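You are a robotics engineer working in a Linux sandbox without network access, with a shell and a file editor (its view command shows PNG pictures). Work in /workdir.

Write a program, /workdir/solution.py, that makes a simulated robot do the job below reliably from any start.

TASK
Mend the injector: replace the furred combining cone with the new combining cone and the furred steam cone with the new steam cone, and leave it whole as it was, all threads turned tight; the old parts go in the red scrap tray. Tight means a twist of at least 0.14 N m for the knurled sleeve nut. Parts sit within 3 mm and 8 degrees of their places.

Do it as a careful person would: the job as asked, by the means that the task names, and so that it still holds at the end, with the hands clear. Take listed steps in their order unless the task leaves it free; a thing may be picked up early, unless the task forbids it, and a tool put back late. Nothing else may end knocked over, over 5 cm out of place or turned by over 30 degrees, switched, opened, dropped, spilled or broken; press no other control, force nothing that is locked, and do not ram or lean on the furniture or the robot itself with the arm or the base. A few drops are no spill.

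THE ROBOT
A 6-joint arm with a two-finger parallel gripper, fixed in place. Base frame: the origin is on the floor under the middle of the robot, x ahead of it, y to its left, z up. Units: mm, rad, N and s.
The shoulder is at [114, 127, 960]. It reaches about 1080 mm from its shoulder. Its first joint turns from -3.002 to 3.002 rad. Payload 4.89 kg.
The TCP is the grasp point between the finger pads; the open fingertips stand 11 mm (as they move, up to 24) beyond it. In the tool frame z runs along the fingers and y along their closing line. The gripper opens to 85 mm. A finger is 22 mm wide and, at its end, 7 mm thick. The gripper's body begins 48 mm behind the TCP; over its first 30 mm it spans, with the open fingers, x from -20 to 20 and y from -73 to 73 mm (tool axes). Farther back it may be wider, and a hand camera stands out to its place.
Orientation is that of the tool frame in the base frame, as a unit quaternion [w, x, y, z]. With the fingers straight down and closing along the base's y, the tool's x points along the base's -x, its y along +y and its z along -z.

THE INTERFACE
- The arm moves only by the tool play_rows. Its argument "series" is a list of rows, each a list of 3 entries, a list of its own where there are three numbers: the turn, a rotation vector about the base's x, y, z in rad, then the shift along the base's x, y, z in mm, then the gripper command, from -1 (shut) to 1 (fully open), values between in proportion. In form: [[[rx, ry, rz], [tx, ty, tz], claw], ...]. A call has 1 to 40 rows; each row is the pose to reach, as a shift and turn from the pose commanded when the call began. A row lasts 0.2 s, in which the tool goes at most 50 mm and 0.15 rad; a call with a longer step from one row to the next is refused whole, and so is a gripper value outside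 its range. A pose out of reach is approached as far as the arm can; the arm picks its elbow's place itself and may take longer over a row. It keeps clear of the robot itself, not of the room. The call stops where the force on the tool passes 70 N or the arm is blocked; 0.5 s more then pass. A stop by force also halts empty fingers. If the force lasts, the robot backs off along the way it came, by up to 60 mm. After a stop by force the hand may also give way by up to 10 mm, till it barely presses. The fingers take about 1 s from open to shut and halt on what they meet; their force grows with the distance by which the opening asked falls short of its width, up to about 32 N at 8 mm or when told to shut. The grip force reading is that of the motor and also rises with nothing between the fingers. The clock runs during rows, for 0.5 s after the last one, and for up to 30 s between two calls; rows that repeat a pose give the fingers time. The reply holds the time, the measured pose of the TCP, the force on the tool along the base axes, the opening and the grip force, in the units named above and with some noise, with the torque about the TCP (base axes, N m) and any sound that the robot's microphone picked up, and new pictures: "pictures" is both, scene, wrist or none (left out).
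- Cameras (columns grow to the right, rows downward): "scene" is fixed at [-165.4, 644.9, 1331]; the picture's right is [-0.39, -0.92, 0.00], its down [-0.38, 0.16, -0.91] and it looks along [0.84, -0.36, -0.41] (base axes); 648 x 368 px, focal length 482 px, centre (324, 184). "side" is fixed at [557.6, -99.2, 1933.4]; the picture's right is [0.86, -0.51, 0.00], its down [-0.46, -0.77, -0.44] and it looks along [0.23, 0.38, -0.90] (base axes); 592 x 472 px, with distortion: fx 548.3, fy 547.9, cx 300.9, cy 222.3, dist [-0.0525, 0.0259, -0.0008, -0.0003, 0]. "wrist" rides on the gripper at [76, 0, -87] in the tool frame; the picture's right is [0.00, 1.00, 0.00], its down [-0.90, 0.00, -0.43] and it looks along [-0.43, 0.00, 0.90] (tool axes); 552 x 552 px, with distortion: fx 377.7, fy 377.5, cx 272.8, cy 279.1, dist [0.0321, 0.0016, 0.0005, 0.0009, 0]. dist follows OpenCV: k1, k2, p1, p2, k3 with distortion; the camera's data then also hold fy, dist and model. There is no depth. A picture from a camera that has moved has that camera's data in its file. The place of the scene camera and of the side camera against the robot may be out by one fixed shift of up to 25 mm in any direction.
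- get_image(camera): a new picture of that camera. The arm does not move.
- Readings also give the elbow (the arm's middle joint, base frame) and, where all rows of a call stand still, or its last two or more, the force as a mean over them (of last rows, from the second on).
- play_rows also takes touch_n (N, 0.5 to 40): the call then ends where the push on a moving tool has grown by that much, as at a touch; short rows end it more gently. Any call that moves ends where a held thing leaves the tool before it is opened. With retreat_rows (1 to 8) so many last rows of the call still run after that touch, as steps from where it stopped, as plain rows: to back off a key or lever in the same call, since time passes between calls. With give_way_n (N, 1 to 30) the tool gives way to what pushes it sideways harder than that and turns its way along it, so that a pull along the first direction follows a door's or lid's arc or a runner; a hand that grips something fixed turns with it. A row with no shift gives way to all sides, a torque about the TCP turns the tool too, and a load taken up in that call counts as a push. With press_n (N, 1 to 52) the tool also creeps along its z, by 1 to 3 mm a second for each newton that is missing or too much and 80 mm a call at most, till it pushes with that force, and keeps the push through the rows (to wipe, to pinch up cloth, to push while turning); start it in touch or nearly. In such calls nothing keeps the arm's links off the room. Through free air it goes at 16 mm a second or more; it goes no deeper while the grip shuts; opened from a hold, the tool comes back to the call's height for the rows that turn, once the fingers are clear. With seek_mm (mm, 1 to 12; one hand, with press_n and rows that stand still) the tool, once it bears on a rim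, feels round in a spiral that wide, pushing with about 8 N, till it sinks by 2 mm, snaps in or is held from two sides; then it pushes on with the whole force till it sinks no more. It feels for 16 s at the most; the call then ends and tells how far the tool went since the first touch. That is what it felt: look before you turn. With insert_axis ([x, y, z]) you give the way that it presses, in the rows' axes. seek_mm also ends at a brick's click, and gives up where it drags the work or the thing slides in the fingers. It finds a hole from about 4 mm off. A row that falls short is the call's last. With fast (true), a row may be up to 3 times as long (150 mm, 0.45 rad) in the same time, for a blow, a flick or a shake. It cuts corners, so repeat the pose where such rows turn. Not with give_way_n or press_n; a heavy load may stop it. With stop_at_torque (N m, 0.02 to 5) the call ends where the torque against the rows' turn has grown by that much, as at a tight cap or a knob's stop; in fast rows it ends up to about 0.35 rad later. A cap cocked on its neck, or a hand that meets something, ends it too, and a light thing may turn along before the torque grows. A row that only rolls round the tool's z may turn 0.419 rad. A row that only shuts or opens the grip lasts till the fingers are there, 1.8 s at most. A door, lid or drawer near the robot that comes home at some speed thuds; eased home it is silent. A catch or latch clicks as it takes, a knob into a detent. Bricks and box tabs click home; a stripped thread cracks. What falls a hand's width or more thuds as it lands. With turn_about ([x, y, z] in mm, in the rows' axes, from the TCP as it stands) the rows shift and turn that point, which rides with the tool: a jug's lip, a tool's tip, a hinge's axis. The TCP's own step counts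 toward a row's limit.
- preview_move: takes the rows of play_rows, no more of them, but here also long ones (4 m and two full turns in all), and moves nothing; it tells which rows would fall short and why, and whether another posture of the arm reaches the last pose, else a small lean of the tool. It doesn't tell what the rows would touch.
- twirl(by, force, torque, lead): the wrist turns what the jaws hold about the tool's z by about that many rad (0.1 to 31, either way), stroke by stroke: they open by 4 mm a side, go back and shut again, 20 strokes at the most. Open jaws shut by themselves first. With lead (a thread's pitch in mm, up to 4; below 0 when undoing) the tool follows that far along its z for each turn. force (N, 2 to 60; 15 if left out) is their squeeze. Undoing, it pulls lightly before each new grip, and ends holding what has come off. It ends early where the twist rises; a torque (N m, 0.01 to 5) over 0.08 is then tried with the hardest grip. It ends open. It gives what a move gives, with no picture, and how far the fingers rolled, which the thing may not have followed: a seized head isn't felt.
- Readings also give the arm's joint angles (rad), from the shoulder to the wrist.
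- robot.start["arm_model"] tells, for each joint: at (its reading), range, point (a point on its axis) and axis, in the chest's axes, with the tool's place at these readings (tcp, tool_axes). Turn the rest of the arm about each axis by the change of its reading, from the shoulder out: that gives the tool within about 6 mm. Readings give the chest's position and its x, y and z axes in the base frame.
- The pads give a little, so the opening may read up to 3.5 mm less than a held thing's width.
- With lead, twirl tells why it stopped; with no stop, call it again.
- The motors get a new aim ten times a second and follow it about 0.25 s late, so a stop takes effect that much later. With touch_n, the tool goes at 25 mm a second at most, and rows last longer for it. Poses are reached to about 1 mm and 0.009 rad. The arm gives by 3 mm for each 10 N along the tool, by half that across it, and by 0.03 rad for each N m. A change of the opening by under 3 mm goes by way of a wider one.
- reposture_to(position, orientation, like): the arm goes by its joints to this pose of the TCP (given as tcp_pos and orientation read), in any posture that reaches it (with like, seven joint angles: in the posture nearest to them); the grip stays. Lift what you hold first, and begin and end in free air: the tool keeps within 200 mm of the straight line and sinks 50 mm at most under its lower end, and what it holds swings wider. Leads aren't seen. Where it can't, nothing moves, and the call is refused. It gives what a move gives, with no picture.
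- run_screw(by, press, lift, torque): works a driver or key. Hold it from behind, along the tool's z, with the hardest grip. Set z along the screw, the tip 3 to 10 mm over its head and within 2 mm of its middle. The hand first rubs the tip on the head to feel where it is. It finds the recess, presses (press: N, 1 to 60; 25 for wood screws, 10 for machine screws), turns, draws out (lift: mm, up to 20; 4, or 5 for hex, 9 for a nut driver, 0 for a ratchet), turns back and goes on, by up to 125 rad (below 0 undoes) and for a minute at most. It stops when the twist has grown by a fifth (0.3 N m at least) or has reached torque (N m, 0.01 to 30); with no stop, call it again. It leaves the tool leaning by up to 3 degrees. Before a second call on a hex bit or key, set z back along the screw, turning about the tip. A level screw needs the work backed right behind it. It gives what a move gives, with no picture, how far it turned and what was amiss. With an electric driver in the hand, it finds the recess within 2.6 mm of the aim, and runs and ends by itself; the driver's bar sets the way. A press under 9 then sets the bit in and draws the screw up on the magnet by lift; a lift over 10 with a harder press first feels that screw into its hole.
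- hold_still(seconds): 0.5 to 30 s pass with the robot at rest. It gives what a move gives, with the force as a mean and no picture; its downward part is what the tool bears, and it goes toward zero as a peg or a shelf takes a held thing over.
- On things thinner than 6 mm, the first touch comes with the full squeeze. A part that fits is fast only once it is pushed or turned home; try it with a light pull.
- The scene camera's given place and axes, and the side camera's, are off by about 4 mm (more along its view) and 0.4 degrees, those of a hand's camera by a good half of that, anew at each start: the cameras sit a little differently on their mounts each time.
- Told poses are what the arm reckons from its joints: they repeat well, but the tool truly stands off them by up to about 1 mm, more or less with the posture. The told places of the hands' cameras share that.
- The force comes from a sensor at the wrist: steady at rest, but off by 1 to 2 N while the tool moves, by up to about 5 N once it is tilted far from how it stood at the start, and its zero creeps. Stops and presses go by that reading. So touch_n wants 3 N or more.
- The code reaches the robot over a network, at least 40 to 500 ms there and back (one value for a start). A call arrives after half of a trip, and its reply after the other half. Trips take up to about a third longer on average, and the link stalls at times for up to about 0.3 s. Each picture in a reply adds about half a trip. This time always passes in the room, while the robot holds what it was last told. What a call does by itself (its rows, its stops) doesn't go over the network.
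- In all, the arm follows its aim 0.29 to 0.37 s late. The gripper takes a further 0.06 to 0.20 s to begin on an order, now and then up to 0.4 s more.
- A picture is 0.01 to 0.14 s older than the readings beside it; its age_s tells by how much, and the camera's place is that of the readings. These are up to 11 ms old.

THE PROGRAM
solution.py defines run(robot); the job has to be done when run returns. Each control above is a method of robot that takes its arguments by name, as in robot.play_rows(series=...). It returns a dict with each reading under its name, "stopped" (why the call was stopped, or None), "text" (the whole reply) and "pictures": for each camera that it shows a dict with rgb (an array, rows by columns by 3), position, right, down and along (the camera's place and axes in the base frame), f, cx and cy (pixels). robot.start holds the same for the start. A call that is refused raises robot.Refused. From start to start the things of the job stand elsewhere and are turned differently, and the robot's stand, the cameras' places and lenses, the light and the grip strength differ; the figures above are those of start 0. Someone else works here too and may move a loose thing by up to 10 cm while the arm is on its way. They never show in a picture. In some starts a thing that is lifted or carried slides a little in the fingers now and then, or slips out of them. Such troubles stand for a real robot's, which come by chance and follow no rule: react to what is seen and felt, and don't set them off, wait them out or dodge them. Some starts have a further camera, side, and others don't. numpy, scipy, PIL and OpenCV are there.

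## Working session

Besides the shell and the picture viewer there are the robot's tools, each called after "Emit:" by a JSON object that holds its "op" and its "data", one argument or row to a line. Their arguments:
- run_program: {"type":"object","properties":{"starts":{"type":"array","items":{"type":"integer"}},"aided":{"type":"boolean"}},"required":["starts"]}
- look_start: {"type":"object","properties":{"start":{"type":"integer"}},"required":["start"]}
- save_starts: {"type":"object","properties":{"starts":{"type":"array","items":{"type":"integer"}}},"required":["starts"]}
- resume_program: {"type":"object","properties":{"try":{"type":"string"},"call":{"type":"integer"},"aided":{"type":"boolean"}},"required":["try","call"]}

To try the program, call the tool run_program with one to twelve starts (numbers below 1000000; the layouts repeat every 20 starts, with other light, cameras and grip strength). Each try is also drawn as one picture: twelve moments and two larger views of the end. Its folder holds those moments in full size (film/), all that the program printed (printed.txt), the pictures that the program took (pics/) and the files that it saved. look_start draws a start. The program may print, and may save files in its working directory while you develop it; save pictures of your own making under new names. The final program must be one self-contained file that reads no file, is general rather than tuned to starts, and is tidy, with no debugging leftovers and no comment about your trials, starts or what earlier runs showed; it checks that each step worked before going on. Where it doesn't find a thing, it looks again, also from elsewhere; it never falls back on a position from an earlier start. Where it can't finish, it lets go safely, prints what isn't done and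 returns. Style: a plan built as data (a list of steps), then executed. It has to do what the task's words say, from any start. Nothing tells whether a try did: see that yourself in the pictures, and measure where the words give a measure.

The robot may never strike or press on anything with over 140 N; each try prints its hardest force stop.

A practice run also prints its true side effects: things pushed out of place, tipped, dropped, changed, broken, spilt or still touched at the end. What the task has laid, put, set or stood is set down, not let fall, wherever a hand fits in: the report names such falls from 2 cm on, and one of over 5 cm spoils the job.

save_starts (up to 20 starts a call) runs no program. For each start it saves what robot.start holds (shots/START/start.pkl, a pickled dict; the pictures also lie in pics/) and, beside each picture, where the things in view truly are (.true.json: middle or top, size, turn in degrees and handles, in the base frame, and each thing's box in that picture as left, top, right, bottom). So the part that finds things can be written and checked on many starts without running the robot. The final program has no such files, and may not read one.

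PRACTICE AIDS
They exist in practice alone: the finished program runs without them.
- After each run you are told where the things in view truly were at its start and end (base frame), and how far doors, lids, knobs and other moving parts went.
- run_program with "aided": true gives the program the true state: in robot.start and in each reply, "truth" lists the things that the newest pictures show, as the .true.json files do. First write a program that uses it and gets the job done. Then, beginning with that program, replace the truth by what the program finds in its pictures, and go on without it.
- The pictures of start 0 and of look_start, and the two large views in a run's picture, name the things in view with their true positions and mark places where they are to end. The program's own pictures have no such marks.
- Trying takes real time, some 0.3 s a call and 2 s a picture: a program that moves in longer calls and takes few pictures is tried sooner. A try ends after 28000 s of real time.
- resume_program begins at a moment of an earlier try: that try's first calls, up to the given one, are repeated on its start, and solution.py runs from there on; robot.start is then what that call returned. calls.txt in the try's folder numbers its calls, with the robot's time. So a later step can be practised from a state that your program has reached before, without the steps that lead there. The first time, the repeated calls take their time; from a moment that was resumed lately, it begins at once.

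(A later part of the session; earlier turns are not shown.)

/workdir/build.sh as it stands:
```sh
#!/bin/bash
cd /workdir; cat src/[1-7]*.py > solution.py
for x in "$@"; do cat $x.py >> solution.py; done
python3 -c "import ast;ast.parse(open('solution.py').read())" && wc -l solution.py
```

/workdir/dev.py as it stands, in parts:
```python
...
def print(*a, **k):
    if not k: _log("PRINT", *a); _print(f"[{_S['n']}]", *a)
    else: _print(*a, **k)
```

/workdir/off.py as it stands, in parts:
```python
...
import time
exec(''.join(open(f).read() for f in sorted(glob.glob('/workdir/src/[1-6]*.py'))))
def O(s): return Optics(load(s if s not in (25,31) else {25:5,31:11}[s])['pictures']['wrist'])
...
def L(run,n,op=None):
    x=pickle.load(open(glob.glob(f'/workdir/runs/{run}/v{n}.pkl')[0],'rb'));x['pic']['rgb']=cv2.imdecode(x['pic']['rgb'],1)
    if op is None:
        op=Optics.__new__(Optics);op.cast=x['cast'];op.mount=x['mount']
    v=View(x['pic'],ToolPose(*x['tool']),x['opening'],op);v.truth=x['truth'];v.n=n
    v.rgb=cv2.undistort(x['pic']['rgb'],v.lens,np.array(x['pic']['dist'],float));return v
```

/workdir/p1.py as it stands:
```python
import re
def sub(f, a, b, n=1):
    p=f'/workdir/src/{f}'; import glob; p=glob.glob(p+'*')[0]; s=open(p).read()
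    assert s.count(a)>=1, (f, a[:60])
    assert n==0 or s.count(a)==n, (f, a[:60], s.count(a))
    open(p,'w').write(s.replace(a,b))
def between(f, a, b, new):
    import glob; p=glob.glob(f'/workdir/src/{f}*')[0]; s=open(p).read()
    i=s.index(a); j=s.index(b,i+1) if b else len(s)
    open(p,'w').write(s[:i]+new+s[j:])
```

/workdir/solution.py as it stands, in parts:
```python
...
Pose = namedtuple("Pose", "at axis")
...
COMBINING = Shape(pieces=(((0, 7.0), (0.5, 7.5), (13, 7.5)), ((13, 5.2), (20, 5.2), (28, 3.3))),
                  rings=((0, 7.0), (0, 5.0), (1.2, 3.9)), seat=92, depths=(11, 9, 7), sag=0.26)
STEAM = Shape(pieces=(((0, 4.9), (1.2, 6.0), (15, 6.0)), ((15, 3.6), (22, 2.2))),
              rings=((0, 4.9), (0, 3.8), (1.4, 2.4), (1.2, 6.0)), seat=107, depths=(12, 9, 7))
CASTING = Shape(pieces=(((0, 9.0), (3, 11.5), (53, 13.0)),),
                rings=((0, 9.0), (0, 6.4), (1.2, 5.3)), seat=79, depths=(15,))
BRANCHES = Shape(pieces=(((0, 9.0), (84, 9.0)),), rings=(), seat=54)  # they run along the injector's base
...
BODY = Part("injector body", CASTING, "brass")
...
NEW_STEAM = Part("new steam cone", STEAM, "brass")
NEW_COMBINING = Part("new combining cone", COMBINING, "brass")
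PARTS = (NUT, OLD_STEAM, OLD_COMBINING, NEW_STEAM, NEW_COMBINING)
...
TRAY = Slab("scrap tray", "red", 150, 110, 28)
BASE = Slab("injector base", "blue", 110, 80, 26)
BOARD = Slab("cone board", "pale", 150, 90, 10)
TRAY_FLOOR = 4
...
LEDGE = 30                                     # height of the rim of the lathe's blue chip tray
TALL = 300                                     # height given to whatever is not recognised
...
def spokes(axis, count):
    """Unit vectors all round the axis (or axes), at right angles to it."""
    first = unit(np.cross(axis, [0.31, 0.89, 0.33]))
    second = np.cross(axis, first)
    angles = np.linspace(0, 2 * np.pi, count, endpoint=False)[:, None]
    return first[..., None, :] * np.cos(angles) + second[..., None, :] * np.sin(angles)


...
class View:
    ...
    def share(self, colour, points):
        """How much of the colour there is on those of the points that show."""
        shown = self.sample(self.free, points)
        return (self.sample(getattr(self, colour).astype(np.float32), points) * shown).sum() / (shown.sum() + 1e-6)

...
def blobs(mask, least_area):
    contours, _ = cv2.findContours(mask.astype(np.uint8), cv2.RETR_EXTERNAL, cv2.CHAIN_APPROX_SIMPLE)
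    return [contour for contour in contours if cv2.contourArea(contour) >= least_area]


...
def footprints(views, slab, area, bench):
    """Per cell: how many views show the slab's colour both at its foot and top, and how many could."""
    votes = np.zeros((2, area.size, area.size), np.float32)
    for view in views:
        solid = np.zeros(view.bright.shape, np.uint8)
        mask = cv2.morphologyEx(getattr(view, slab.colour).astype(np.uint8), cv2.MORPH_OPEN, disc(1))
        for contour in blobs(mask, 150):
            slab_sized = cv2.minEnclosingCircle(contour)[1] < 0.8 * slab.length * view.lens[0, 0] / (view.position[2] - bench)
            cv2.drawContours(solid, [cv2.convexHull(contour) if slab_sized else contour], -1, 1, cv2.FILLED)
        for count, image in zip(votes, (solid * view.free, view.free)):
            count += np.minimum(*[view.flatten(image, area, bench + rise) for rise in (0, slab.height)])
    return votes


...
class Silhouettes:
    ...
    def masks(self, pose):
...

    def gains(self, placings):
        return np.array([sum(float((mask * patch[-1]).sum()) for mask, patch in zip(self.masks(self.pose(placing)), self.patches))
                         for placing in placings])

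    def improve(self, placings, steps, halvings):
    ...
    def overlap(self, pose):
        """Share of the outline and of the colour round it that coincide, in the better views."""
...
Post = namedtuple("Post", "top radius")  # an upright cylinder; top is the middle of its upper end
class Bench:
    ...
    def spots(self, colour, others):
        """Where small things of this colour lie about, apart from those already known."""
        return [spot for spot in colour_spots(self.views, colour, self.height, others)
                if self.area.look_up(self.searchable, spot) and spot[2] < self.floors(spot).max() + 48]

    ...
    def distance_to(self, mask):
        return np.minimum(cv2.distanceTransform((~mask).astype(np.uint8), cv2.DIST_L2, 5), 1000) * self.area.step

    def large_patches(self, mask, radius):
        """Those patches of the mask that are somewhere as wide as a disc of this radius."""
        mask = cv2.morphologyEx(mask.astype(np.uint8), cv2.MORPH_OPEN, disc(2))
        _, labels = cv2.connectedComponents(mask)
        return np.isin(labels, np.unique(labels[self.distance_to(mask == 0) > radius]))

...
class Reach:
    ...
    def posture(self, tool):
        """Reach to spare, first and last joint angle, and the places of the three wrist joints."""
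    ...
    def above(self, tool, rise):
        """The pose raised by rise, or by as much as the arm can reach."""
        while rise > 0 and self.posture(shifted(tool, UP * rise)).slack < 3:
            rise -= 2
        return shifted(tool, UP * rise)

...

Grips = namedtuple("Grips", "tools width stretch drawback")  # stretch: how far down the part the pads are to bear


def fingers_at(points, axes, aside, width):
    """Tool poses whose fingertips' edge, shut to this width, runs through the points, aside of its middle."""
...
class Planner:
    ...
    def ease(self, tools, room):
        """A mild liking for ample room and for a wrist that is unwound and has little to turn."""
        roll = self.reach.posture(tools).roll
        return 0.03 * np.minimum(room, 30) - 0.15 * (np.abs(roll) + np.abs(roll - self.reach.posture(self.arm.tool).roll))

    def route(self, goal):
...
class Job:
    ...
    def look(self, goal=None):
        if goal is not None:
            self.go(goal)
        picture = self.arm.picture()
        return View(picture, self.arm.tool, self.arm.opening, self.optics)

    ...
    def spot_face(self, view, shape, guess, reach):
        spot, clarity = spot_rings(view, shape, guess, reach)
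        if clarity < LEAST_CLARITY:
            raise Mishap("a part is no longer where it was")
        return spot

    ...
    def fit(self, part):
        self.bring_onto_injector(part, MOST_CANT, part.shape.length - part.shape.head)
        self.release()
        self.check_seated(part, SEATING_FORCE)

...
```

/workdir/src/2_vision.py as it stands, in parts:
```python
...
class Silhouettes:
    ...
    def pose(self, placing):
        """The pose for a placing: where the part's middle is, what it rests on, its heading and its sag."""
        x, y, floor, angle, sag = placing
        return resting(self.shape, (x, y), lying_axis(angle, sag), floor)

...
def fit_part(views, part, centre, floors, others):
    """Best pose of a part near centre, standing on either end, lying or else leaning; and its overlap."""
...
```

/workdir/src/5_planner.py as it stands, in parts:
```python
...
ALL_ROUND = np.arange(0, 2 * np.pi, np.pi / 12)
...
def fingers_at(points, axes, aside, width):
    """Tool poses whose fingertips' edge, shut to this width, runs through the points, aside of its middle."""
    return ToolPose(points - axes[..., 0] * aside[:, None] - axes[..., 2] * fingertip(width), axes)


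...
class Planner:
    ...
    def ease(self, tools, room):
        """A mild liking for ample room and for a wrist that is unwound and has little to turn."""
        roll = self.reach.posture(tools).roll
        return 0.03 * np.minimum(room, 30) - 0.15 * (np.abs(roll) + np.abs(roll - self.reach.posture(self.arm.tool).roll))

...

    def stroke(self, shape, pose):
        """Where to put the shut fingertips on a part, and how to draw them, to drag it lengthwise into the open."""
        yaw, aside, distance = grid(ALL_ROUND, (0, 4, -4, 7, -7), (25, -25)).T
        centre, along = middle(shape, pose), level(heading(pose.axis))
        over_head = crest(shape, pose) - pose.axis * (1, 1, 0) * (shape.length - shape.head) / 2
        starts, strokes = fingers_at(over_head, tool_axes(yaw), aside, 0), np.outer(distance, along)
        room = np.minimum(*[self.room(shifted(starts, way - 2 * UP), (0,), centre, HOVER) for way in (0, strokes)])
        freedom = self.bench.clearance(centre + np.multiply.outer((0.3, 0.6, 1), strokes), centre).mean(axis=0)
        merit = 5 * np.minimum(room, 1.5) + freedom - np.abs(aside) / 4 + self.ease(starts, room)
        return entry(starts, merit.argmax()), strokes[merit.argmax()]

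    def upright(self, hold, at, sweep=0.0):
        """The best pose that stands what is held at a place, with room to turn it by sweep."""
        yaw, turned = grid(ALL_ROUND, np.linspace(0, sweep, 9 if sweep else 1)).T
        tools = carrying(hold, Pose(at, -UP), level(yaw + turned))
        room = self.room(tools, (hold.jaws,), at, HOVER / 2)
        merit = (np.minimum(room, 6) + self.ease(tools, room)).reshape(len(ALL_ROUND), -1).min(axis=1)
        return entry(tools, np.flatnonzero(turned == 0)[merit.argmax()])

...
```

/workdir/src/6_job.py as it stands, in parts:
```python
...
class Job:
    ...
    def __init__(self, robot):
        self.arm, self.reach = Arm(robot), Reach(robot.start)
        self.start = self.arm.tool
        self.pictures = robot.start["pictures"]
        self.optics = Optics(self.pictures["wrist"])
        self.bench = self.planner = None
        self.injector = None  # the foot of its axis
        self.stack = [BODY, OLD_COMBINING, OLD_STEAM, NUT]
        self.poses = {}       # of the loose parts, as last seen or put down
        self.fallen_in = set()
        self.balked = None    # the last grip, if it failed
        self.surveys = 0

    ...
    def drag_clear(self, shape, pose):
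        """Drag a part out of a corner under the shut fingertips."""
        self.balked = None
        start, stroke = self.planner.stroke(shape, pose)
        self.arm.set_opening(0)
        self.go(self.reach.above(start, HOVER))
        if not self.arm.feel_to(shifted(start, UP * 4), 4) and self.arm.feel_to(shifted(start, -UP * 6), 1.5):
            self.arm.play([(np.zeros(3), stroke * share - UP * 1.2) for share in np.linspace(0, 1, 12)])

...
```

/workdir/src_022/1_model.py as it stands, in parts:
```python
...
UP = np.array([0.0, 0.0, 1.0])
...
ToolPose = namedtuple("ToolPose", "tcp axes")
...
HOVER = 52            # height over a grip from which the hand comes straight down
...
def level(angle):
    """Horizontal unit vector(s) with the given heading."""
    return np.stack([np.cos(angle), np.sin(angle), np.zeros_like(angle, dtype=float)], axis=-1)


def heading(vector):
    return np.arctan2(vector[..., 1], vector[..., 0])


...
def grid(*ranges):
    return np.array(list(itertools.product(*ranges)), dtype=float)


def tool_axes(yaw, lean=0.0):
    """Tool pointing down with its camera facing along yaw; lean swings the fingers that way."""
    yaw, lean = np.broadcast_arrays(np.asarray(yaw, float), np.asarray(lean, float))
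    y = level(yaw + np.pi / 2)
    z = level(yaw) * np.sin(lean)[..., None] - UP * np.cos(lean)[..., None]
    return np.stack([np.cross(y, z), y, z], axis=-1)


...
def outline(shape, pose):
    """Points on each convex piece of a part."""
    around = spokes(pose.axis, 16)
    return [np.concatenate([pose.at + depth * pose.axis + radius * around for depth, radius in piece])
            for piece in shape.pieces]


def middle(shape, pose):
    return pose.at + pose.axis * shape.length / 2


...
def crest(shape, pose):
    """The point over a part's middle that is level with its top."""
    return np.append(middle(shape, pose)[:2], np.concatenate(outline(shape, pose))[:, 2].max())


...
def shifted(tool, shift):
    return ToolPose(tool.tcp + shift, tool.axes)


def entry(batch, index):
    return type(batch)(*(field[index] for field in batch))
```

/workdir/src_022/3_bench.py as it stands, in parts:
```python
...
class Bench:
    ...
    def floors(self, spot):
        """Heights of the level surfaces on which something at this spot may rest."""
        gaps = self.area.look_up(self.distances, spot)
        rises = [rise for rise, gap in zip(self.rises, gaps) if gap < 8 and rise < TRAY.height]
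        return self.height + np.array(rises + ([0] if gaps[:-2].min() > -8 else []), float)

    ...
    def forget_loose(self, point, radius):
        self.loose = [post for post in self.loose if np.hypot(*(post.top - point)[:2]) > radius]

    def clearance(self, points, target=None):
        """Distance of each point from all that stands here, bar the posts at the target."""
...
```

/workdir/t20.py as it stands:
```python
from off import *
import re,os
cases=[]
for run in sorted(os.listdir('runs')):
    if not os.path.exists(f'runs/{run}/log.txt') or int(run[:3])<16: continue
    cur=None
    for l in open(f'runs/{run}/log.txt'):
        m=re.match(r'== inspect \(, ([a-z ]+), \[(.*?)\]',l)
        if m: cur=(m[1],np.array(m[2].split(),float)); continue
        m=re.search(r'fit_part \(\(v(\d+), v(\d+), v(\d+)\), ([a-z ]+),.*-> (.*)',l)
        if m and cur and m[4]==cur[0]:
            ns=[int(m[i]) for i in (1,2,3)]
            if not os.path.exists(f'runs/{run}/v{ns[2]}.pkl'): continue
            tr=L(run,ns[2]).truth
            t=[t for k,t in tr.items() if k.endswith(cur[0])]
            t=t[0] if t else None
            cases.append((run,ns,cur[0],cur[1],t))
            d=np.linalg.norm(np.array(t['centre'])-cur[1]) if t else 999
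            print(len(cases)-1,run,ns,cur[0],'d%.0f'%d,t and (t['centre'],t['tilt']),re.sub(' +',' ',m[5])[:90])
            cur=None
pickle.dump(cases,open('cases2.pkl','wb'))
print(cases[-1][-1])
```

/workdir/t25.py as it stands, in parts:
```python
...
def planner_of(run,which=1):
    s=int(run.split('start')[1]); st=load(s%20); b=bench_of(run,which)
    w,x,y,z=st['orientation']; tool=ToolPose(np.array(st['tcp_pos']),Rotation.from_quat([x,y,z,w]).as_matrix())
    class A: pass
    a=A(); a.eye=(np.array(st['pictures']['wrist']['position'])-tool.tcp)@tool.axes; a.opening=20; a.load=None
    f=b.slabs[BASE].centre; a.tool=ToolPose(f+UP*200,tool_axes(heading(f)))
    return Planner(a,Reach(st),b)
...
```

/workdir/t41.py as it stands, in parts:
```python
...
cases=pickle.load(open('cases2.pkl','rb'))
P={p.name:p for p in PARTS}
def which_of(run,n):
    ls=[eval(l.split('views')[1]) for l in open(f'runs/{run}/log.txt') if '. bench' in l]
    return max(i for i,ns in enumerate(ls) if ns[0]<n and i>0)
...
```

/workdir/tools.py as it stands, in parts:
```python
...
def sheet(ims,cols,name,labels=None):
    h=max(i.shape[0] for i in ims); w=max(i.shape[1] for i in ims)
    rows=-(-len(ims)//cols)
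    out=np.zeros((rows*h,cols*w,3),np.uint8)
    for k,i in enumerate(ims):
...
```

```bash
cd /workdir && ./lg 023_start26 166 235 qtf "new comb" | grep -v "bench\|survey\|regroup\|sight_inj\|bring_onto\|feel_top\|last_look" | cut -c1-170; grep -A3 "stroke" runs/023_start26/log.txt | grep -v "^--" | cut -c1-200 | head -12; grep -A5 "stroke" runs/023_start26/log.txt | grep "play12"| cut -c1-200;  echo ------; grep -A6 "stroke" runs/023_start28/log.txt | grep "play\|stroke\|route"| cut -c1-200; ./lg 023_start28 286 352 qt "new steam" | grep "fit_part\|grasp\|room\|STOP\|PIC" | cut -c1-170
```

```text
167 t352 play1 PIC <[516. 725.4 952.9] yaw90 tilt0> roll-0.71 w45.2 F[-0.2, -0.2, -0.2] T0.0 [new comb [520, 651, 872] t90]
169 t358 play1 PIC <[547.4 689.9 958. ] yaw-30 tilt17> roll1.39 w45.2 F[-0.3, -0.4, -0.5] T0.04 [new comb [520, 651, 872] t90]
172 t367 play1 PIC <[553.7 686.5 957. ] yaw-210 tilt32> roll-2.02 w45.2 F[-0.5, 0.6, -0.4] T0.0 [new comb [520, 651, 872] t90]
 . fit_part v167 new combining cone -> (([504.43 649.64 871.38], [1. 0. 0.]), 0.857)
== pick (new combining cone, ([504.43 649.64 871.38], [1. 0. 0.]), 0.900)
 . grasp (shape28, ([504.43 649.64 871.38], [1. 0. 0.]), 0.900, None) -> <[507.5 649.6 890.1] yaw-180 tilt46>
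 . room [-2.1] Hold([-15.61 0. 10.82],44.2deg,w15.0)
175 t376 play14 T4 <[507.7 649.7 912.6] yaw-180 tilt46> roll-2.33 w23.2 F[-0.9, -0.3, 1.0] T0.09 STOP row 11: touch
PRINT fit the new combining cone: the fingers met something on the way to the new combining cone
189 t410 play39 T4 <[610.6 542.1 962.9] yaw45 tilt0> roll-0.18 w0.0 F[-0.2, -0.3, 0.4] T-0.01 STOP row 39: touch
193 t416 play1 PIC <[610.1 541.1 990.3] yaw42 tilt0> roll-0.12 w44.8 F[-0.3, 0.1, -0.1] T0.01 [new comb [520, 651, 872] t90]
 . fit_part v179 new combining cone -> (([531.48 648.89 871.38], [-0.95 0.32 0. ]), 0.590)
== inspect (new combining cone, [516.21 649.09 881.88])
195 t422 play1 PIC <[606.7 655. 956.8] yaw-30 tilt0> roll1.24 w44.8 F[-0.2, -0.6, 0.0] T0.01 [new comb [520, 651, 872] t90]
197 t426 play1 PIC <[496.4 695.4 962.8] yaw30 tilt17> roll0.34 w44.8 F[-0.1, -0.3, 0.0] T0.04 [new comb [520, 651, 872] t90]
199 t430 play1 PIC <[566.3 656.1 962.1] yaw90 tilt17> roll-0.86 w44.8 F[-0.9, 0.6, -0.2] T-0.03 [new comb [520, 651, 872] t90]
 . fit_part v195 new combining cone -> (([504.48 651.29 871.38], [1. -0.05 0. ]), 0.803)
== pick (new combining cone, ([504.48 651.29 871.38], [1. -0.05 0. ]), 0.900)
 . grasp (shape28, ([504.48 651.29 871.38], [1. -0.05 0. ]), 0.900, <[507.5 649.6 890.1] yaw-180 tilt46>) -> None
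== drag_clear (shape28, ([504.48 651.29 871.38], [1. -0.05 0. ]))
 . stroke (shape28, ([504.48 651.29 871.38], [1. -0.05 0. ])) -> (<[514.5 657. 903.1] yaw60 tilt0>, [24.97 -1.25 0. ])
202 t438 play14 T4 <[514.3 657.4 907.4] yaw60 tilt0> roll-0.25 w0.0 F[0.2, 0.0, -0.2] T0.0
203 t440 play8 T4 <[514.2 656.5 903.1] yaw60 tilt0> roll-0.24 w0.0 F[-0.8, -0.2, 1.2] T0.02 STOP row 7: touche
PRINT fit the new combining cone: there was no room for the fingers round the new combining cone
217 t473 play39 T4 <[610.4 541.3 963. ] yaw45 tilt0> roll-0.18 w0.0 F[-0.4, 0.5, 0.5] T-0.02 STOP row 39: touch
221 t479 play1 PIC <[611.1 541.2 990. ] yaw42 tilt0> roll-0.13 w44.4 F[-0.7, 0.4, 0.1] T0.01 [new comb [540, 651, 871] t90]
 . fit_part v207 new combining cone -> (([526.85 650.23 874.47], [0.97 0.05 -0.26]), 0.728)
 . fit_part v207 new combining cone -> (([466.45 869.57 859.88], [0. 0. 1.]), 0.576)
== inspect (new combining cone, [536.86 649.4 873.88])
223 t484 play1 PIC <[537.5 707.7 949. ] yaw30 tilt0> roll0.29 w44.4 F[-0.5, 0.1, 0.0] T0.0 [new comb [540, 651, 871] t90]
225 t487 play1 PIC <[594.8 650.7 949.3] yaw60 tilt0> roll-0.32 w44.4 F[-0.8, 0.1, -0.3] T-0.01 [new comb [540, 651, 871] t90]
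227 t492 play1 PIC <[595.4 647.8 948.7] yaw-60 tilt0> roll1.76 w44.4 F[-0.3, 0.4, 0.0] T0.0 [new comb [540, 651, 871] t90]
 . fit_part v223 new combining cone -> (([525.36 650.4 871.38], [1. 0. 0.]), 0.853)
== pick (new combining cone, ([525.36 650.4 871.38], [1. 0. 0.]), 0.900)
 . grasp (shape28, ([525.36 650.4 871.38], [1. 0. 0.]), 0.900, None) -> <[520. 650.4 890.1] yaw0 tilt46>
 . room [-3.] Hold([9.73 0. 16.88],44.2deg,w15.0)
230 t501 play14 T4 <[520.2 650.1 911.3] yaw-0 tilt46> roll0.79 w23.6 F[-1.5, -0.6, -0.8] T0.11 STOP row 12: touch
PRINT fit the new combining cone: the fingers met something on the way to the new combining cone
   . stroke (, shape28, ([504.48 651.29 871.38], [ 1.   -0.05  0.  ])) -> (<[514.5 657.  903.1] yaw60 tilt0>, [24.97 -1.25  0.  ]) 
200 t432 play1  <[566.3 656.1 962.1] yaw90 tilt17> roll-0.86 w0.0 F[-1.0, 0.5, -0.1] T-0.03   
201 t435 play8  <[514.6 656.5 955.5] yaw60 tilt0> roll-0.25 w0.0 F[-0.2, -0.2, -0.2] T0.0   
202 t438 play14 {'touch_n': 4} <[514.3 657.4 907.4] yaw60 tilt0> roll-0.25 w0.0 F[0.2, 0.0, -0.2] T0.0   
   . stroke (, shape28, ([524.4  648.43 871.38], [ 1.   -0.05  0.  ])) -> (<[537.7 649.9 903.1] yaw-165 tilt0>, [-24.97   1.25  -0.  ]) 
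255 t554 play1  <[506.2 697.3 948.6] yaw-180 tilt0> roll-2.30 w0.0 F[-0.6, 0.2, -0.1] T0.0   
256 t556 play3  <[537.8 649.4 954.9] yaw-165 tilt0> roll-2.63 w0.0 F[-0.4, -0.3, -0.5] T0.0   
257 t559 play13 {'touch_n': 4} <[537.1 650.6 907.6] yaw-165 tilt0> roll-2.63 w0.0 F[-0.4, -0.2, 0.1] T0.01   
   . stroke (, shape28, ([500.16 650.06 874.47], [ 0.97 -0.05 -0.26])) -> (<[509.9 655.8 905.8] yaw60 tilt0>, [24.97 -1.25  0.  ]) 
310 t678 play1  <[490.4 694.6 962.9] yaw30 tilt17> roll0.34 w0.0 F[-0.7, -1.0, -0.1] T0.04   
311 t680 play8  <[510.5 655.8 957.6] yaw60 tilt0> roll-0.24 w0.0 F[-1.1, -0.1, -0.1] T0.01   
312 t684 play13 {'touch_n': 4} <[509.7 656.1 909.8] yaw60 tilt0> roll-0.24 w0.0 F[-0.8, -0.3, 0.4] T0.0   
204 t444 play12  <[539.1 655.1 902.7] yaw60 tilt0> roll-0.27 w0.0 F[-2.0, 0.2, 3.7] T-0.01   
259 t564 play12  <[514.  651.1 902.5] yaw-165 tilt1> roll-2.61 w0.0 F[1.5, 0.4, 2.8] T0.01   
314 t689 play12  <[534.2 654.6 902.9] yaw60 tilt1> roll-0.27 w0.0 F[-3.2, 0.1, 3.8] T-0.01   
------
   . stroke (, shape42, ([400.19 794.31 877.88], [-0.81  0.58  0.  ])) -> (<[383.1 806.6 915.7] yaw-225 tilt0>, [ 20.29 -14.6   -0.  ]) 
148 t323 play8  <[383.2 806.2 967.5] yaw-225 tilt0> roll-1.32 w0.0 F[0.6, 0.7, -0.3] T-0.02   
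149 t326 play13 {'touch_n': 4} <[382.9 806.9 919.9] yaw-225 tilt0> roll-1.32 w0.0 F[0.3, 0.5, -0.4] T0.0   
150 t328 play8 {'touch_n': 4} <[383.1 807.2 915.3] yaw-225 tilt0> roll-1.32 w0.0 F[0.1, 0.4, 0.3] T0.02 STOP stopped in row 8: the force on the tool changed by as much as was aske  
151 t331 play12  <[403.7 792.8 915.3] yaw-225 tilt1> roll-1.35 w0.0 F[-1.6, 1.5, 2.1] T0.0   
   . stroke (, shape22, ([420.27 689.84 870.28], [0.9  0.43 0.  ])) -> (<[430.5 699.2 900.5] yaw60 tilt0>, [22.53 10.84  0.  ]) 
321 t694 play1  <[474.5 714.  950.5] yaw-60 tilt17> roll2.02 w0.0 F[0.9, 0.7, 0.7] T-0.04   
322 t698 play19  <[430.4 699.3 952. ] yaw60 tilt0> roll-0.14 w0.0 F[0.8, 0.5, 0.0] T-0.01   
323 t701 play13 {'touch_n': 4} <[430.6 699.5 904.9] yaw60 tilt0> roll-0.13 w0.0 F[0.1, 0.7, 0.1] T0.01   
324 t704 play8 {'touch_n': 4} <[430.7 698.6 900.3] yaw60 tilt0> roll-0.14 w0.0 F[0.8, 0.5, 0.6] T0.01 STOP stopped in row 8: the force on the tool changed by as much as was aske  
325 t707 play12  <[453.2 709.5 900.2] yaw60 tilt0> roll-0.15 w0.0 F[-1.8, -0.1, 3.1] T0.02   
   . stroke (, shape22, ([440.25 697.18 870.28], [0.92 0.39 0.  ])) -> (<[449.2 703.6 900.5] yaw60 tilt0>, [-23.04  -9.7   -0.  ]) 
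376 t812 play1  <[408.6 780.8 945.6] yaw-210 tilt0> roll-1.62 w0.0 F[0.8, 0.4, -0.1] T0.01   
377 t816 play13  <[449.3 703.6 952.8] yaw60 tilt0> roll-0.15 w0.0 F[0.7, 1.0, 0.0] T-0.01   
378 t819 play14 {'touch_n': 4} <[449.5 704.  904. ] yaw60 tilt0> roll-0.14 w0.0 F[0.7, 0.5, -0.1] T0.01   
379 t821 play8 {'touch_n': 4} <[448.5 703.6 900.3] yaw60 tilt0> roll-0.15 w0.0 F[0.6, 0.2, 0.8] T0.0 STOP stopped in row 8: the force on the tool changed by as much as was aske  
380 t824 play12  <[426.2 693.9 899.8] yaw60 tilt0> roll-0.13 w0.0 F[2.6, 1.2, 3.6] T0.0   
   . stroke (, shape22, ([423.86 686.48 870.28], [0.9  0.43 0.  ])) -> (<[430.6 689.7 900.5] yaw-255 tilt0>, [22.53 10.84  0.  ]) 
433 t940 play1  <[432.1 750.9 945.6] yaw-210 tilt0> roll-1.67 w0.0 F[0.7, 0.8, -0.3] T-0.01   
434 t943 play7  <[430.6 690.2 952.4] yaw-255 tilt0> roll-0.93 w0.0 F[0.6, 1.0, -0.4] T0.01   
435 t946 play13 {'touch_n': 4} <[430.8 689.9 905.2] yaw-255 tilt0> roll-0.93 w0.0 F[1.8, 1.5, 0.6] T0.04   
436 t948 play9 {'touch_n': 4} <[429.8 689.8 900.3] yaw-255 tilt0> roll-0.93 w0.0 F[0.7, 0.6, 0.7] T-0.01 STOP stopped in row 8: the force on the tool changed by as much as was aske  
437 t951 play12  <[452.1 700.6 900.3] yaw-255 tilt1> roll-0.94 w0.0 F[-2.0, 0.5, 4.2] T-0.01   
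287 t622 play1 PIC <[527.6 625. 1003.8] yaw50 tilt0> roll-0.12 w45.2 T0.02 [new steam [430, 695, 870] t90]
 . fit_part v273 new steam cone -> (([419.47 691.17 870.28], [0.93 0.36 0. ]), 0.808)
 . fit_part v273 new steam cone -> (([390.52 942.93 866.28], [0.2 -0.98 0. ]), 0.625)
289 t626 play1 PIC <[467.1 762.6 940.9] yaw60 tilt0> roll-0.12 w45.2 T0.01 [new steam [430, 695, 870] t90]
291 t631 play1 PIC <[419. 703.8 946.3] yaw-30 tilt31> roll1.62 w45.2 T-0.09 [new steam [430, 695, 870] t90]
293 t635 play1 PIC <[475.6 716.4 946.9] yaw-60 tilt17> roll2.03 w45.2 T-0.02 [new steam [430, 695, 870] t90]
 . fit_part v289 new steam cone -> (([420.92 690.17 870.28], [0.89 0.46 0. ]), 0.909)
 . grasp (shape22, ([420.92 690.17 870.28], [0.89 0.46 0. ]), 0.900, None) -> <[416.8 688. 890.6] yaw27 tilt46>
 . room [-2.1] Hold([11.34 0. 17.51],44.2deg,w12.0)
296 t644 play13 T4 <[417.4 688.2 906.5] yaw27 tilt46> roll0.41 w20.1 T0.08 STOP row 12: touch
310 t673 play39 T4 <[527.8 626.1 976.2] yaw45 tilt0> roll-0.03 w0.0 T0.01 STOP row 34: touch
314 t679 play1 PIC <[527.5 626.1 1004.1] yaw50 tilt0> roll-0.11 w45.2 T0.03 [new steam [430, 695, 870] t90]
 . fit_part v300 new steam cone -> (([419.94 690.6 870.28], [0.93 0.36 0. ]), 0.834)
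316 t683 play1 PIC <[466.1 759.8 944.9] yaw60 tilt0> roll-0.13 w45.2 T0.0 [new steam [430, 695, 870] t90]
318 t688 play1 PIC <[415.9 701.3 950.6] yaw-30 tilt31> roll1.63 w45.2 T-0.08 [new steam [430, 695, 870] t90]
320 t691 play1 PIC <[474.5 714. 950.5] yaw-60 tilt17> roll2.02 w45.2 T-0.03 [new steam [430, 695, 870] t90]
 . fit_part v316 new steam cone -> (([420.27 689.84 870.28], [0.9 0.43 0. ]), 0.906)
 . grasp (shape22, ([420.27 689.84 870.28], [0.9 0.43 0. ]), 0.900, <[416.8 688. 890.6] yaw27 tilt46>) -> None
324 t704 play8 T4 <[430.7 698.6 900.3] yaw60 tilt0> roll-0.14 w0.0 T0.01 STOP row 8: touche
PRINT fit the new steam cone: there was no room for the fingers round the new steam cone
338 t734 play39 T4 <[527.4 625.3 976.2] yaw45 tilt0> roll-0.03 w0.0 T0.02 STOP row 33: touch
342 t739 play1 PIC <[527.2 625.3 1004.2] yaw50 tilt0> roll-0.12 w45.2 T0.0 [new steam [449, 702, 870] t90]
 . fit_part v328 new steam cone -> (([439.42 696.95 870.28], [0.92 0.39 0. ]), 0.832)
 . fit_part v328 new steam cone -> (([403.19 930.07 866.28], [-0.83 0.56 0. ]), 0.497)
344 t744 play1 PIC <[449.2 759.4 945.1] yaw30 tilt0> roll0.41 w45.2 T0.01 [new steam [449, 702, 870] t90]
346 t748 play1 PIC <[398.6 706.8 950.6] yaw-270 tilt17> roll-0.66 w45.2 T0.02 [new steam [449, 702, 870] t90]
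348 t752 play1 PIC <[418.4 750.1 946. ] yaw-180 tilt0> roll-2.17 w45.2 T-0.01 [new steam [449, 702, 870] t90]
 . fit_part v344 new steam cone -> (([439.67 697.45 870.28], [0.92 0.39 0. ]), 0.907)
 . grasp (shape22, ([439.67 697.45 870.28], [0.92 0.39 0. ]), 0.900, None) -> <[435.4 695.6 890.6] yaw23 tilt46>
 . room [-3.] Hold([11.34 -0. 17.51],44.2deg,w12.0)
351 t764 play13 T4 <[435.1 695.7 906. ] yaw23 tilt46> roll0.48 w20.1 T0.05 STOP row 13: touch
```

```bash
cd /workdir && cat > e7.py <<'EOF'
from p1 import *
between('5_', "    def stroke(", "    def upright(", '''    def stroke(self, shape, pose):
        """Where to put the shut fingertips on a part, and how to draw them, to drag it into the open."""
        yaw, aside, bearing = grid(ALL_ROUND, (0, 4, -4, 7, -7), heading(pose.axis) + ALL_ROUND[::2]).T
        centre, along = middle(shape, pose), level(heading(pose.axis))
        over_head = crest(shape, pose) - pose.axis * (1, 1, 0) * (shape.length - shape.head) / 2
        starts, strokes = fingers_at(over_head, tool_axes(yaw), aside, 0), 25 * level(bearing)
        moves = 0.3 * strokes + 0.7 * np.outer(strokes @ along, along)  # sideways it only rolls a little
        room = np.minimum(*[self.room(shifted(starts, way - 2 * UP), (0,), centre, HOVER) for way in (0, strokes)])
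        track = centre + np.multiply.outer((0.3, 0.6, 1), moves)
        freedom = np.minimum(*[self.bench.clearance(track + end * shape.length * along, centre) for end in (0.5, -0.5)])
        merit = 5 * np.minimum(room, 1.5) + freedom.mean(axis=0) - np.abs(aside) / 4 + self.ease(starts, room)
        return entry(starts, merit.argmax()), strokes[merit.argmax()]

''')
sub('6_', "        self.balked = None\n        start, stroke", "        start, stroke")
EOF
python3 e7.py; python3 t20.py > t20.out; grep -n "023_start26\|023_start28\|022_start21" t20.out | grep "new" | cut -c1-110 | head -40
```

```text
380:379 022_start21 [36, 38, 40] new combining cone d8 ([581.0, 506.0, 874.0], 0) (([581.23 505.59 887.97], [ 
381:380 022_start21 [42, 44, 46] new steam cone d8 ([712.0, 614.0, 871.0], 0) (([712.55 614.53 881.97], [ 0. 0
385:384 022_start21 [209, 211, 213] new combining cone d1 ([581.0, 506.0, 874.0], 0) (([581.02 505.48 887.97],
386:385 022_start21 [239, 241, 243] new steam cone d1 ([712.0, 614.0, 871.0], 0) (([712.63 614.39 881.97], [ 0
387:386 022_start21 [278, 280, 282] new steam cone d3 ([512.0, 758.0, 871.0], 67) (([500.69 758.83 869.97], [1
388:387 022_start21 [305, 308, 310] new steam cone d7 ([512.0, 758.0, 871.0], 67) (([502.74 756.19 875.94], [ 
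389:388 022_start21 [334, 337, 339] new steam cone d3 ([513.0, 759.0, 871.0], 67) (([500.85 758.73 869.97], [1
390:389 022_start21 [362, 364, 366] new steam cone d4 ([513.0, 759.0, 871.0], 67) (([501.25 759.28 869.97], [1
391:390 022_start21 [388, 391, 393] new steam cone d2 ([513.0, 759.0, 871.0], 67) (([502.41 757.38 874.83], [ 
392:391 022_start21 [416, 419, 421] new steam cone d3 ([513.0, 759.0, 871.0], 67) (([500.92 759.96 869.97], [ 
393:392 022_start21 [443, 446, 448] new steam cone d3 ([513.0, 759.0, 871.0], 67) (([502.49 757.83 874.25], [ 
512:511 023_start26 [36, 38, 40] new combining cone d12 ([580.0, 436.0, 874.0], 0) (([579.56 436.22 887.88], [
513:512 023_start26 [42, 44, 47] new steam cone d7 ([764.0, 459.0, 871.0], 0) (([764.86 458.51 881.88], [ 0. 0
514:513 023_start26 [129, 131, 133] new combining cone d1 ([580.0, 436.0, 874.0], 0) (([579.21 435.42 887.88],
515:514 023_start26 [167, 169, 172] new combining cone d7 ([520.0, 651.0, 872.0], 90) (([504.43 649.64 871.38]
516:515 023_start26 [195, 197, 199] new combining cone d11 ([520.0, 651.0, 872.0], 90) (([504.48 651.29 871.38
517:516 023_start26 [223, 225, 227] new combining cone d5 ([540.0, 651.0, 871.0], 90) (([525.36 650.4 871.38],
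518:517 023_start26 [250, 252, 254] new combining cone d5 ([539.0, 648.0, 871.0], 90) (([524.4 648.43 871.38],
519:518 023_start26 [278, 280, 282] new combining cone d16 ([515.0, 649.0, 871.0], 90) (([499.51 649.38 871.38
520:519 023_start26 [305, 307, 309] new combining cone d11 ([515.0, 649.0, 872.0], 89) (([500.16 650.06 874.47
521:520 023_start26 [333, 335, 337] new combining cone d4 ([538.0, 648.0, 871.0], 90) (([523.33 648.53 871.38]
532:531 023_start28 [36, 38, 40] new combining cone d265 ([679.0, 426.0, 884.0], 0) (([453.25 562.76 860.28], 
533:532 023_start28 [42, 44, 46] new combining cone d2 ([679.0, 426.0, 884.0], 0) (([679.3 425.97 898.28], [ 0
534:533 023_start28 [48, 50, 52] new steam cone d3 ([452.0, 563.0, 871.0], 0) (([452.5 562.76 882.28], [ 0. 0.
538:537 023_start28 [220, 222, 225] new combining cone d0 ([679.0, 426.0, 884.0], 0) (([679.07 425.96 898.28],
539:538 023_start28 [251, 253, 255] new steam cone d1 ([452.0, 563.0, 871.0], 0) (([452.61 562.47 882.28], [ 0
540:539 023_start28 [289, 291, 293] new steam cone d4 ([430.0, 695.0, 870.0], 90) (([420.92 690.17 870.28], [0
541:540 023_start28 [316, 318, 320] new steam cone d2 ([430.0, 695.0, 870.0], 90) (([420.27 689.84 870.28], [0
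542:541 023_start28 [344, 346, 348] new steam cone d2 ([449.0, 702.0, 870.0], 90) (([439.67 697.45 870.28], [0
543:542 023_start28 [371, 373, 375] new steam cone d2 ([450.0, 701.0, 870.0], 90) (([440.25 697.18 870.28], [0
544:543 023_start28 [399, 401, 404] new steam cone d0 ([434.0, 693.0, 870.0], 92) (([424.5 688.22 870.28], [0.
545:544 023_start28 [427, 429, 432] new steam cone d1 ([433.0, 692.0, 870.0], 92) (([423.86 686.48 870.28], [0
546:545 023_start28 [456, 458, 460] new steam cone d2 ([455.0, 700.0, 870.0], 90) (([444.89 696.35 870.28], [0
```

```bash
cd /workdir && ./build.sh >/dev/null; cat > t53.py <<'EOF'
from t41 import *
ims=[];lab=[]
for k in map(int,sys.argv[1:]):
    run,ns,name,spot,t=cases[k]
    p=planner_of(run,which_of(run,ns[0])); b=p.bench
    vs=[L(run,n) for n in ns]; part=P[name]
    pose,ov=fit_part(vs,part,spot,b.floors(spot),b.fixtures); b.top=92
    c=middle(part.shape,pose); b.forget_loose(c,part.shape.length/2); t0=time.time(); st,sk=p.stroke(part.shape,pose)
    print(k,st.tcp-crest(part.shape,pose),sk,'room',p.room(ToolPose(st.tcp[None]-2*UP,st.axes[None]),(0,),c,HOVER),'%.1fs'%(time.time()-t0))
    S=5; im=np.full((300,300,3),255,np.uint8); f=lambda q:(int(150+S*(q[0]-c[0])*.6),int(150-S*(q[1]-c[1])*.6))
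    g=np.array([[c[0]+(i-150)/S/.6,c[1]-(j-150)/S/.6,c[2]] for j in range(300) for i in range(300)]); im[(b.clearance(g,c)<0).reshape(300,300)]=(200,80,80)
    for pc in outline(part.shape,pose): cv2.fillConvexPoly(im,cv2.convexHull(np.array([f(q) for q in pc])),(220,170,40))
    cv2.polylines(im,[np.array([f(st.tcp+st.axes@[x,y,0]) for x,y in((11,7.5),(11,-7.5),(-11,-7.5),(-11,7.5))])],True,(0,0,0))
    cv2.arrowedLine(im,f(st.tcp),f(st.tcp+sk),(0,0,255),2); ims.append(im); lab.append(k)
sheet(ims,4,'a',lab)
EOF
python3 t53.py 356 387 515 517 519 540 542 544
```

```text
356 [-1.93 10.86 24.23] [ 4.97 24.5   0.  ] room [3.3] 0.3s
387 [-3.48 -0.35 24.23] [ 22.79 -10.28   0.  ] room [-2.1] 0.3s
515 [-3.99  6.44 24.23] [24.97 -1.25  0.  ] room [1.5] 0.3s
517 [-4.66  3.2  24.23] [-21.    13.57   0.  ] room [3.] 0.3s
519 [-3.74  6.42 24.23] [24.97 -1.25  0.  ] room [2.1] 0.3s
540 [-3.15 -1.52 24.23] [-10.84  22.53   0.  ] room [2.1] 0.3s
542 [-3.23 -1.36 24.23] [-19.92  15.1    0.  ] room [1.5] 0.3s
544 [-0.33  1.31 24.23] [14.09 20.65  0.  ] room [1.5] 0.3s
```

View /workdir/viz/a.png

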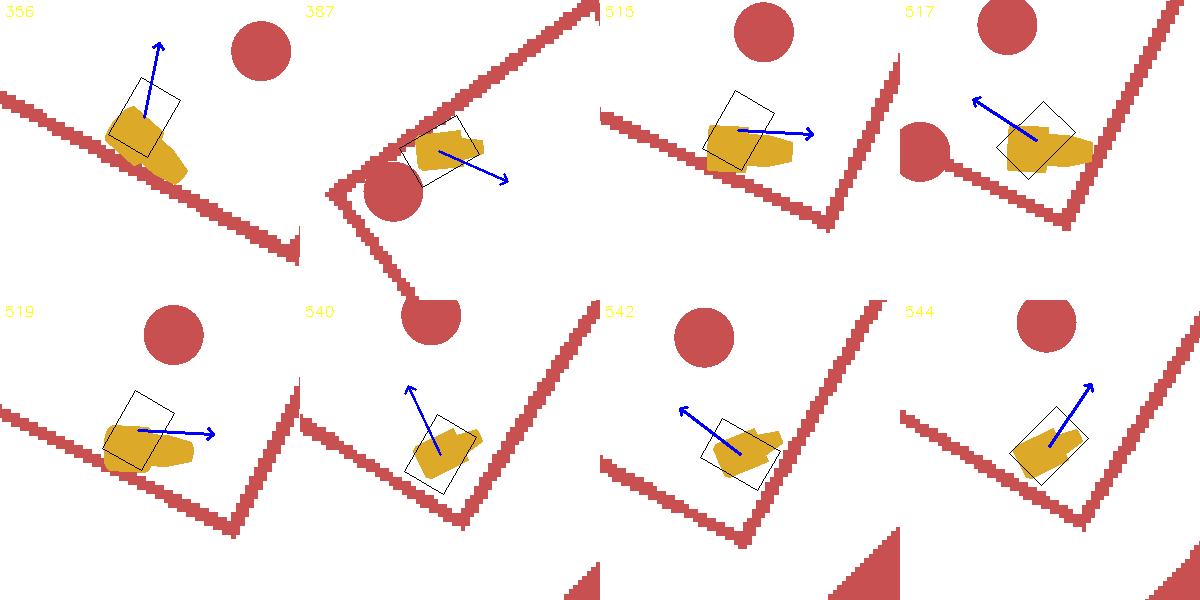

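```bash
cd /workdir && awk 'length>120 {print FILENAME":"FNR": "length": "$0}' src/*.py; cat > unused.py <<'EOF'
import ast,collections,re
src=open('solution.py').read(); t=ast.parse(src)
words=collections.Counter()
for n in ast.walk(t):
    if isinstance(n,ast.Name) and isinstance(n.ctx,ast.Load): words[n.id]+=1
    if isinstance(n,ast.Attribute) and isinstance(n.ctx,ast.Load): words[n.attr]+=1
    if isinstance(n,ast.Constant) and isinstance(n.value,str) and n.value.isidentifier(): words[n.value]+=1
for n in ast.walk(t):
    names=[]
    if isinstance(n,(ast.FunctionDef,ast.ClassDef)): names=[n.name]
    if isinstance(n,(ast.Import,ast.ImportFrom)): names=[a.asname or a.name for a in n.names]
    if isinstance(n,ast.Attribute) and isinstance(n.ctx,ast.Store): names=[n.attr]
    if isinstance(n,ast.Name) and isinstance(n.ctx,ast.Store): names=[n.id]
    for x in names:
        if not words[x] and not x.startswith('_'): print('unused',x,n.lineno)
for f in ast.walk(t):
    if isinstance(f,ast.FunctionDef):
        ld={n.id for n in ast.walk(f) if isinstance(n,ast.Name) and isinstance(n.ctx,ast.Load)}
        st={n.id for n in ast.walk(f) if isinstance(n,ast.Name) and isinstance(n.ctx,ast.Store)}|{a.arg for a in f.args.args}
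        for x in st-ld-{'_','self'}: print('local unused',f.name,x)
EOF
python3 unused.py; sed -n '/def free/,/def uncovered/p' src/2_vision.py
```

```text
src/2_vision.py:172: 126:             slab_sized = cv2.minEnclosingCircle(contour)[1] < 0.8 * slab.length * view.lens[0, 0] / (view.position[2] - bench)
src/2_vision.py:293: 130:         return np.array([sum(float((mask * patch[-1]).sum()) for mask, patch in zip(self.masks(self.pose(placing)), self.patches))
src/2_vision.py:326: 121:     return max(((pose, silhouettes.overlap(pose) - doubt) for pose, doubt in zip(poses, doubts)), key=lambda fit: fit[1])
src/3_bench.py:19: 123:         self.fixtures = [(part.shape, Pose(foot + UP * part.shape.seat, -UP)) for part in (BODY, NEW_COMBINING, NEW_STEAM)]
src/3_bench.py:23: 127:         self.loose = [Post(spot + UP * 18, 10) for colour in ("brass", "furred") for spot in self.spots(colour, self.fixtures)]
src/3_bench.py:66: 136:         ledge = (self.distance_to(~beyond) < 40) & (self.distance_to(self.large_patches(bluish > np.maximum(0.7 * seen, 1.5), 12)) < 15)
src/3_bench.py:68: 124:                   (BRANCHES.seat + BRANCHES.radius, pipes), (BOARD.height, board), (LEDGE, beyond), (TALL, beyond & ~ledge))
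src/5_planner.py:71: 122:         return 0.03 * np.minimum(room, 30) - 0.15 * (np.abs(roll) + np.abs(roll - self.reach.posture(self.arm.tool).roll))
src/5_planner.py:118: 127:         merit = (np.where(room > 0, np.minimum(room, 4.5), 2 * room - 6) + 4 * np.minimum(gripped, 0.7) - drawback - 1.5 * cant
src/6_job.py:75: 126:         spot = self.spot_face(self.look(ToolPose(face + UP * HOVER, tool_axes(heading(face)))), self.stack[-1].shape, face, 6)
src/6_job.py:111: 124:         rivals = [rival for rival in PARTS if rival.colour == part.colour and rival not in (part, *self.poses, *self.stack)]
src/6_job.py:336: 128:         for turn, height, inward in ((0, 110, 50), (1.5, 100, 40), (1.5, 50, 10), (0, 50, 10), (-1.5, 50, 10), (-1.5, 100, 40)):
src/6_job.py:367: 133:         if self.look(self.reach.above(goal, HOVER)).share("red", np.append(spot[:2], self.bench.height) + 26 * spokes(UP, 32)) < 0.6:
unused run 1564
local unused footprints count
    def free(self):
        """1 where the picture shows the room, 0 on its border and where the hand hides it."""
        mask = np.zeros(self.bright.shape, np.uint8)
        mask[8:-8, 8:-8] = 1
        for low, high in hand_boxes(self.opening):
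            corners = grid(*zip(np.array(low) - 2.5, np.array(high) + 2.5))
            pixels = self.pixels(self.tool.tcp + corners @ self.tool.axes.T)
            cv2.fillConvexPoly(mask, cv2.convexHull(np.clip(pixels, -3000, 3000).astype(np.int32)), 0)
        return mask.astype(np.float32)

    def uncovered(self, things):
```

```bash
cd /workdir && cat > e8.py <<'EOF'
from p1 import *
sub('2_', """        for contour in blobs(mask, 150):
            slab_sized = cv2.minEnclosingCircle(contour)[1] < 0.8 * slab.length * view.lens[0, 0] / (view.position[2] - bench)
""", """        length_in_pixels = slab.length * view.lens[0, 0] / (view.position[2] - bench)
        for contour in blobs(mask, 150):
            slab_sized = cv2.minEnclosingCircle(contour)[1] < 0.8 * length_in_pixels
""")
sub('2_', """    def gains(self, placings):
        return np.array([sum(float((mask * patch[-1]).sum()) for mask, patch in zip(self.masks(self.pose(placing)), self.patches))
                         for placing in placings])
""", """    def gain(self, pose):
        return sum(float((mask * patch[-1]).sum()) for mask, patch in zip(self.masks(pose), self.patches))

    def gains(self, placings):
        return np.array([self.gain(self.pose(placing)) for placing in placings])
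""")
sub('2_', """    return max(((pose, silhouettes.overlap(pose) - doubt) for pose, doubt in zip(poses, doubts)), key=lambda fit: fit[1])
""", """    rated = [(pose, silhouettes.overlap(pose) - doubt) for pose, doubt in zip(poses, doubts)]
    return max(rated, key=lambda fit: fit[1])
""")
sub('3_', """        self.fixtures = [(part.shape, Pose(foot + UP * part.shape.seat, -UP)) for part in (BODY, NEW_COMBINING, NEW_STEAM)]
""", """        self.fixtures = [(shape, Pose(foot + UP * shape.seat, -UP)) for shape in (CASTING, COMBINING, STEAM)]
""")
sub('3_', """        self.loose = [Post(spot + UP * 18, 10) for colour in ("brass", "furred") for spot in self.spots(colour, self.fixtures)]
""", """        self.loose = [Post(spot + UP * 18, 10)
                      for colour in ("brass", "furred") for spot in self.spots(colour, self.fixtures)]
""")
sub('3_', """        ledge = (self.distance_to(~beyond) < 40) & (self.distance_to(self.large_patches(bluish > np.maximum(0.7 * seen, 1.5), 12)) < 15)
        prisms = ((TRAY_FLOOR, tray), (TRAY.height, tray & ~inside), (BASE.height, base),
                  (BRANCHES.seat + BRANCHES.radius, pipes), (BOARD.height, board), (LEDGE, beyond), (TALL, beyond & ~ledge))
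""", """        chip_tray = self.large_patches(bluish > np.maximum(0.7 * seen, 1.5), 12)
        ledge = (self.distance_to(~beyond) < 40) & (self.distance_to(chip_tray) < 15)
        prisms = ((TRAY_FLOOR, tray), (TRAY.height, tray & ~inside), (BASE.height, base), (BOARD.height, board),
                  (BRANCHES.seat + BRANCHES.radius, pipes), (LEDGE, beyond), (TALL, beyond & ~ledge))
""")
sub('5_', """        roll = self.reach.posture(tools).roll
        return 0.03 * np.minimum(room, 30) - 0.15 * (np.abs(roll) + np.abs(roll - self.reach.posture(self.arm.tool).roll))
""", """        roll, present = self.reach.posture(tools).roll, self.reach.posture(self.arm.tool).roll
        return 0.03 * np.minimum(room, 30) - 0.15 * (np.abs(roll) + np.abs(roll - present))
""")
sub('5_', """        merit = (np.where(room > 0, np.minimum(room, 4.5), 2 * room - 6) + 4 * np.minimum(gripped, 0.7) - drawback - 1.5 * cant
                 - 0.5 * (cant > 0.05) - 4 * regrips - 8 * np.abs(tools.axes[:, 2, 1]) + self.ease(tools, room))
""", """        merit = (np.where(room > 0, np.minimum(room, 4.5), 2 * room - 6) + 4 * np.minimum(gripped, 0.7)
                 - 1.5 * cant - 0.5 * (cant > 0.05) - 4 * regrips
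                 - drawback - 8 * np.abs(tools.axes[:, 2, 1]) + self.ease(tools, room))
""")
sub('6_', """        spot = self.spot_face(self.look(ToolPose(face + UP * HOVER, tool_axes(heading(face)))), self.stack[-1].shape, face, 6)
""", """        view = self.look(ToolPose(face + UP * HOVER, tool_axes(heading(face))))
        spot = self.spot_face(view, self.stack[-1].shape, face, 6)
""")
sub('6_', """        rivals = [rival for rival in PARTS if rival.colour == part.colour and rival not in (part, *self.poses, *self.stack)]
""", """        accounted_for = (part, *self.poses, *self.stack)
        rivals = [rival for rival in PARTS if rival.colour == part.colour and rival not in accounted_for]
""")
sub('6_', """        for turn, height, inward in ((0, 110, 50), (1.5, 100, 40), (1.5, 50, 10), (0, 50, 10), (-1.5, 50, 10), (-1.5, 100, 40)):
""", """        stations = ((0, 110, 50), (1.5, 100, 40), (1.5, 50, 10), (0, 50, 10), (-1.5, 50, 10), (-1.5, 100, 40))
        for turn, height, inward in stations:
""")
sub('6_', """        if self.look(self.reach.above(goal, HOVER)).share("red", np.append(spot[:2], self.bench.height) + 26 * spokes(UP, 32)) < 0.6:
""", """        surroundings = np.append(spot[:2], self.bench.height) + 26 * spokes(UP, 32)
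        if self.look(self.reach.above(goal, HOVER)).share("red", surroundings) < 0.6:
""")
# two blank lines between the source sections
import glob
for p in sorted(glob.glob('src/[1-6]*.py')):
    s=open(p).read().strip('\n')+'\n\n\n'; open(p,'w').write(s)
p='src/7_plan.py'; s=open(p).read().strip('\n')+'\n'; open(p,'w').write(s)
sub('5_', "\n\n\nGrips = namedtuple", "\n\nGrips = namedtuple")
EOF
python3 e8.py; ./build.sh; awk 'length>120 {print FILENAME":"FNR": "length}' solution.py; python3 unused.py; grep -n "distances" src/*.py | cut -c1-160; python3 t53.py 356 540
```

```text
1586 solution.py
unused run 1579
local unused footprints count
src/3_bench.py:72:        self.distances = np.stack([self.distance_to(mask) - self.distance_to(~mask) for _, mask in prisms], axis=-1)
src/3_bench.py:73:        self.spare = np.minimum(self.distance_to(~plain), np.minimum(depth, self.distances.min(axis=-1)))
src/3_bench.py:89:        gaps = self.area.look_up(self.distances, spot)
src/3_bench.py:94:        return self.area.look_up(self.distances, point)[0] < 0
src/3_bench.py:108:        least = np.minimum(rise, np.maximum(self.area.look_up(self.distances, points), over).min(axis=-1))
356 [-1.93 10.86 24.23] [ 4.97 24.5   0.  ] room [3.3] 0.3s
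540 [-3.15 -1.52 24.23] [-10.84  22.53   0.  ] room [2.1] 0.3s
```

```bash
cd /workdir && ./build.sh dev probe fault4
```

```text
1713 solution.py
```

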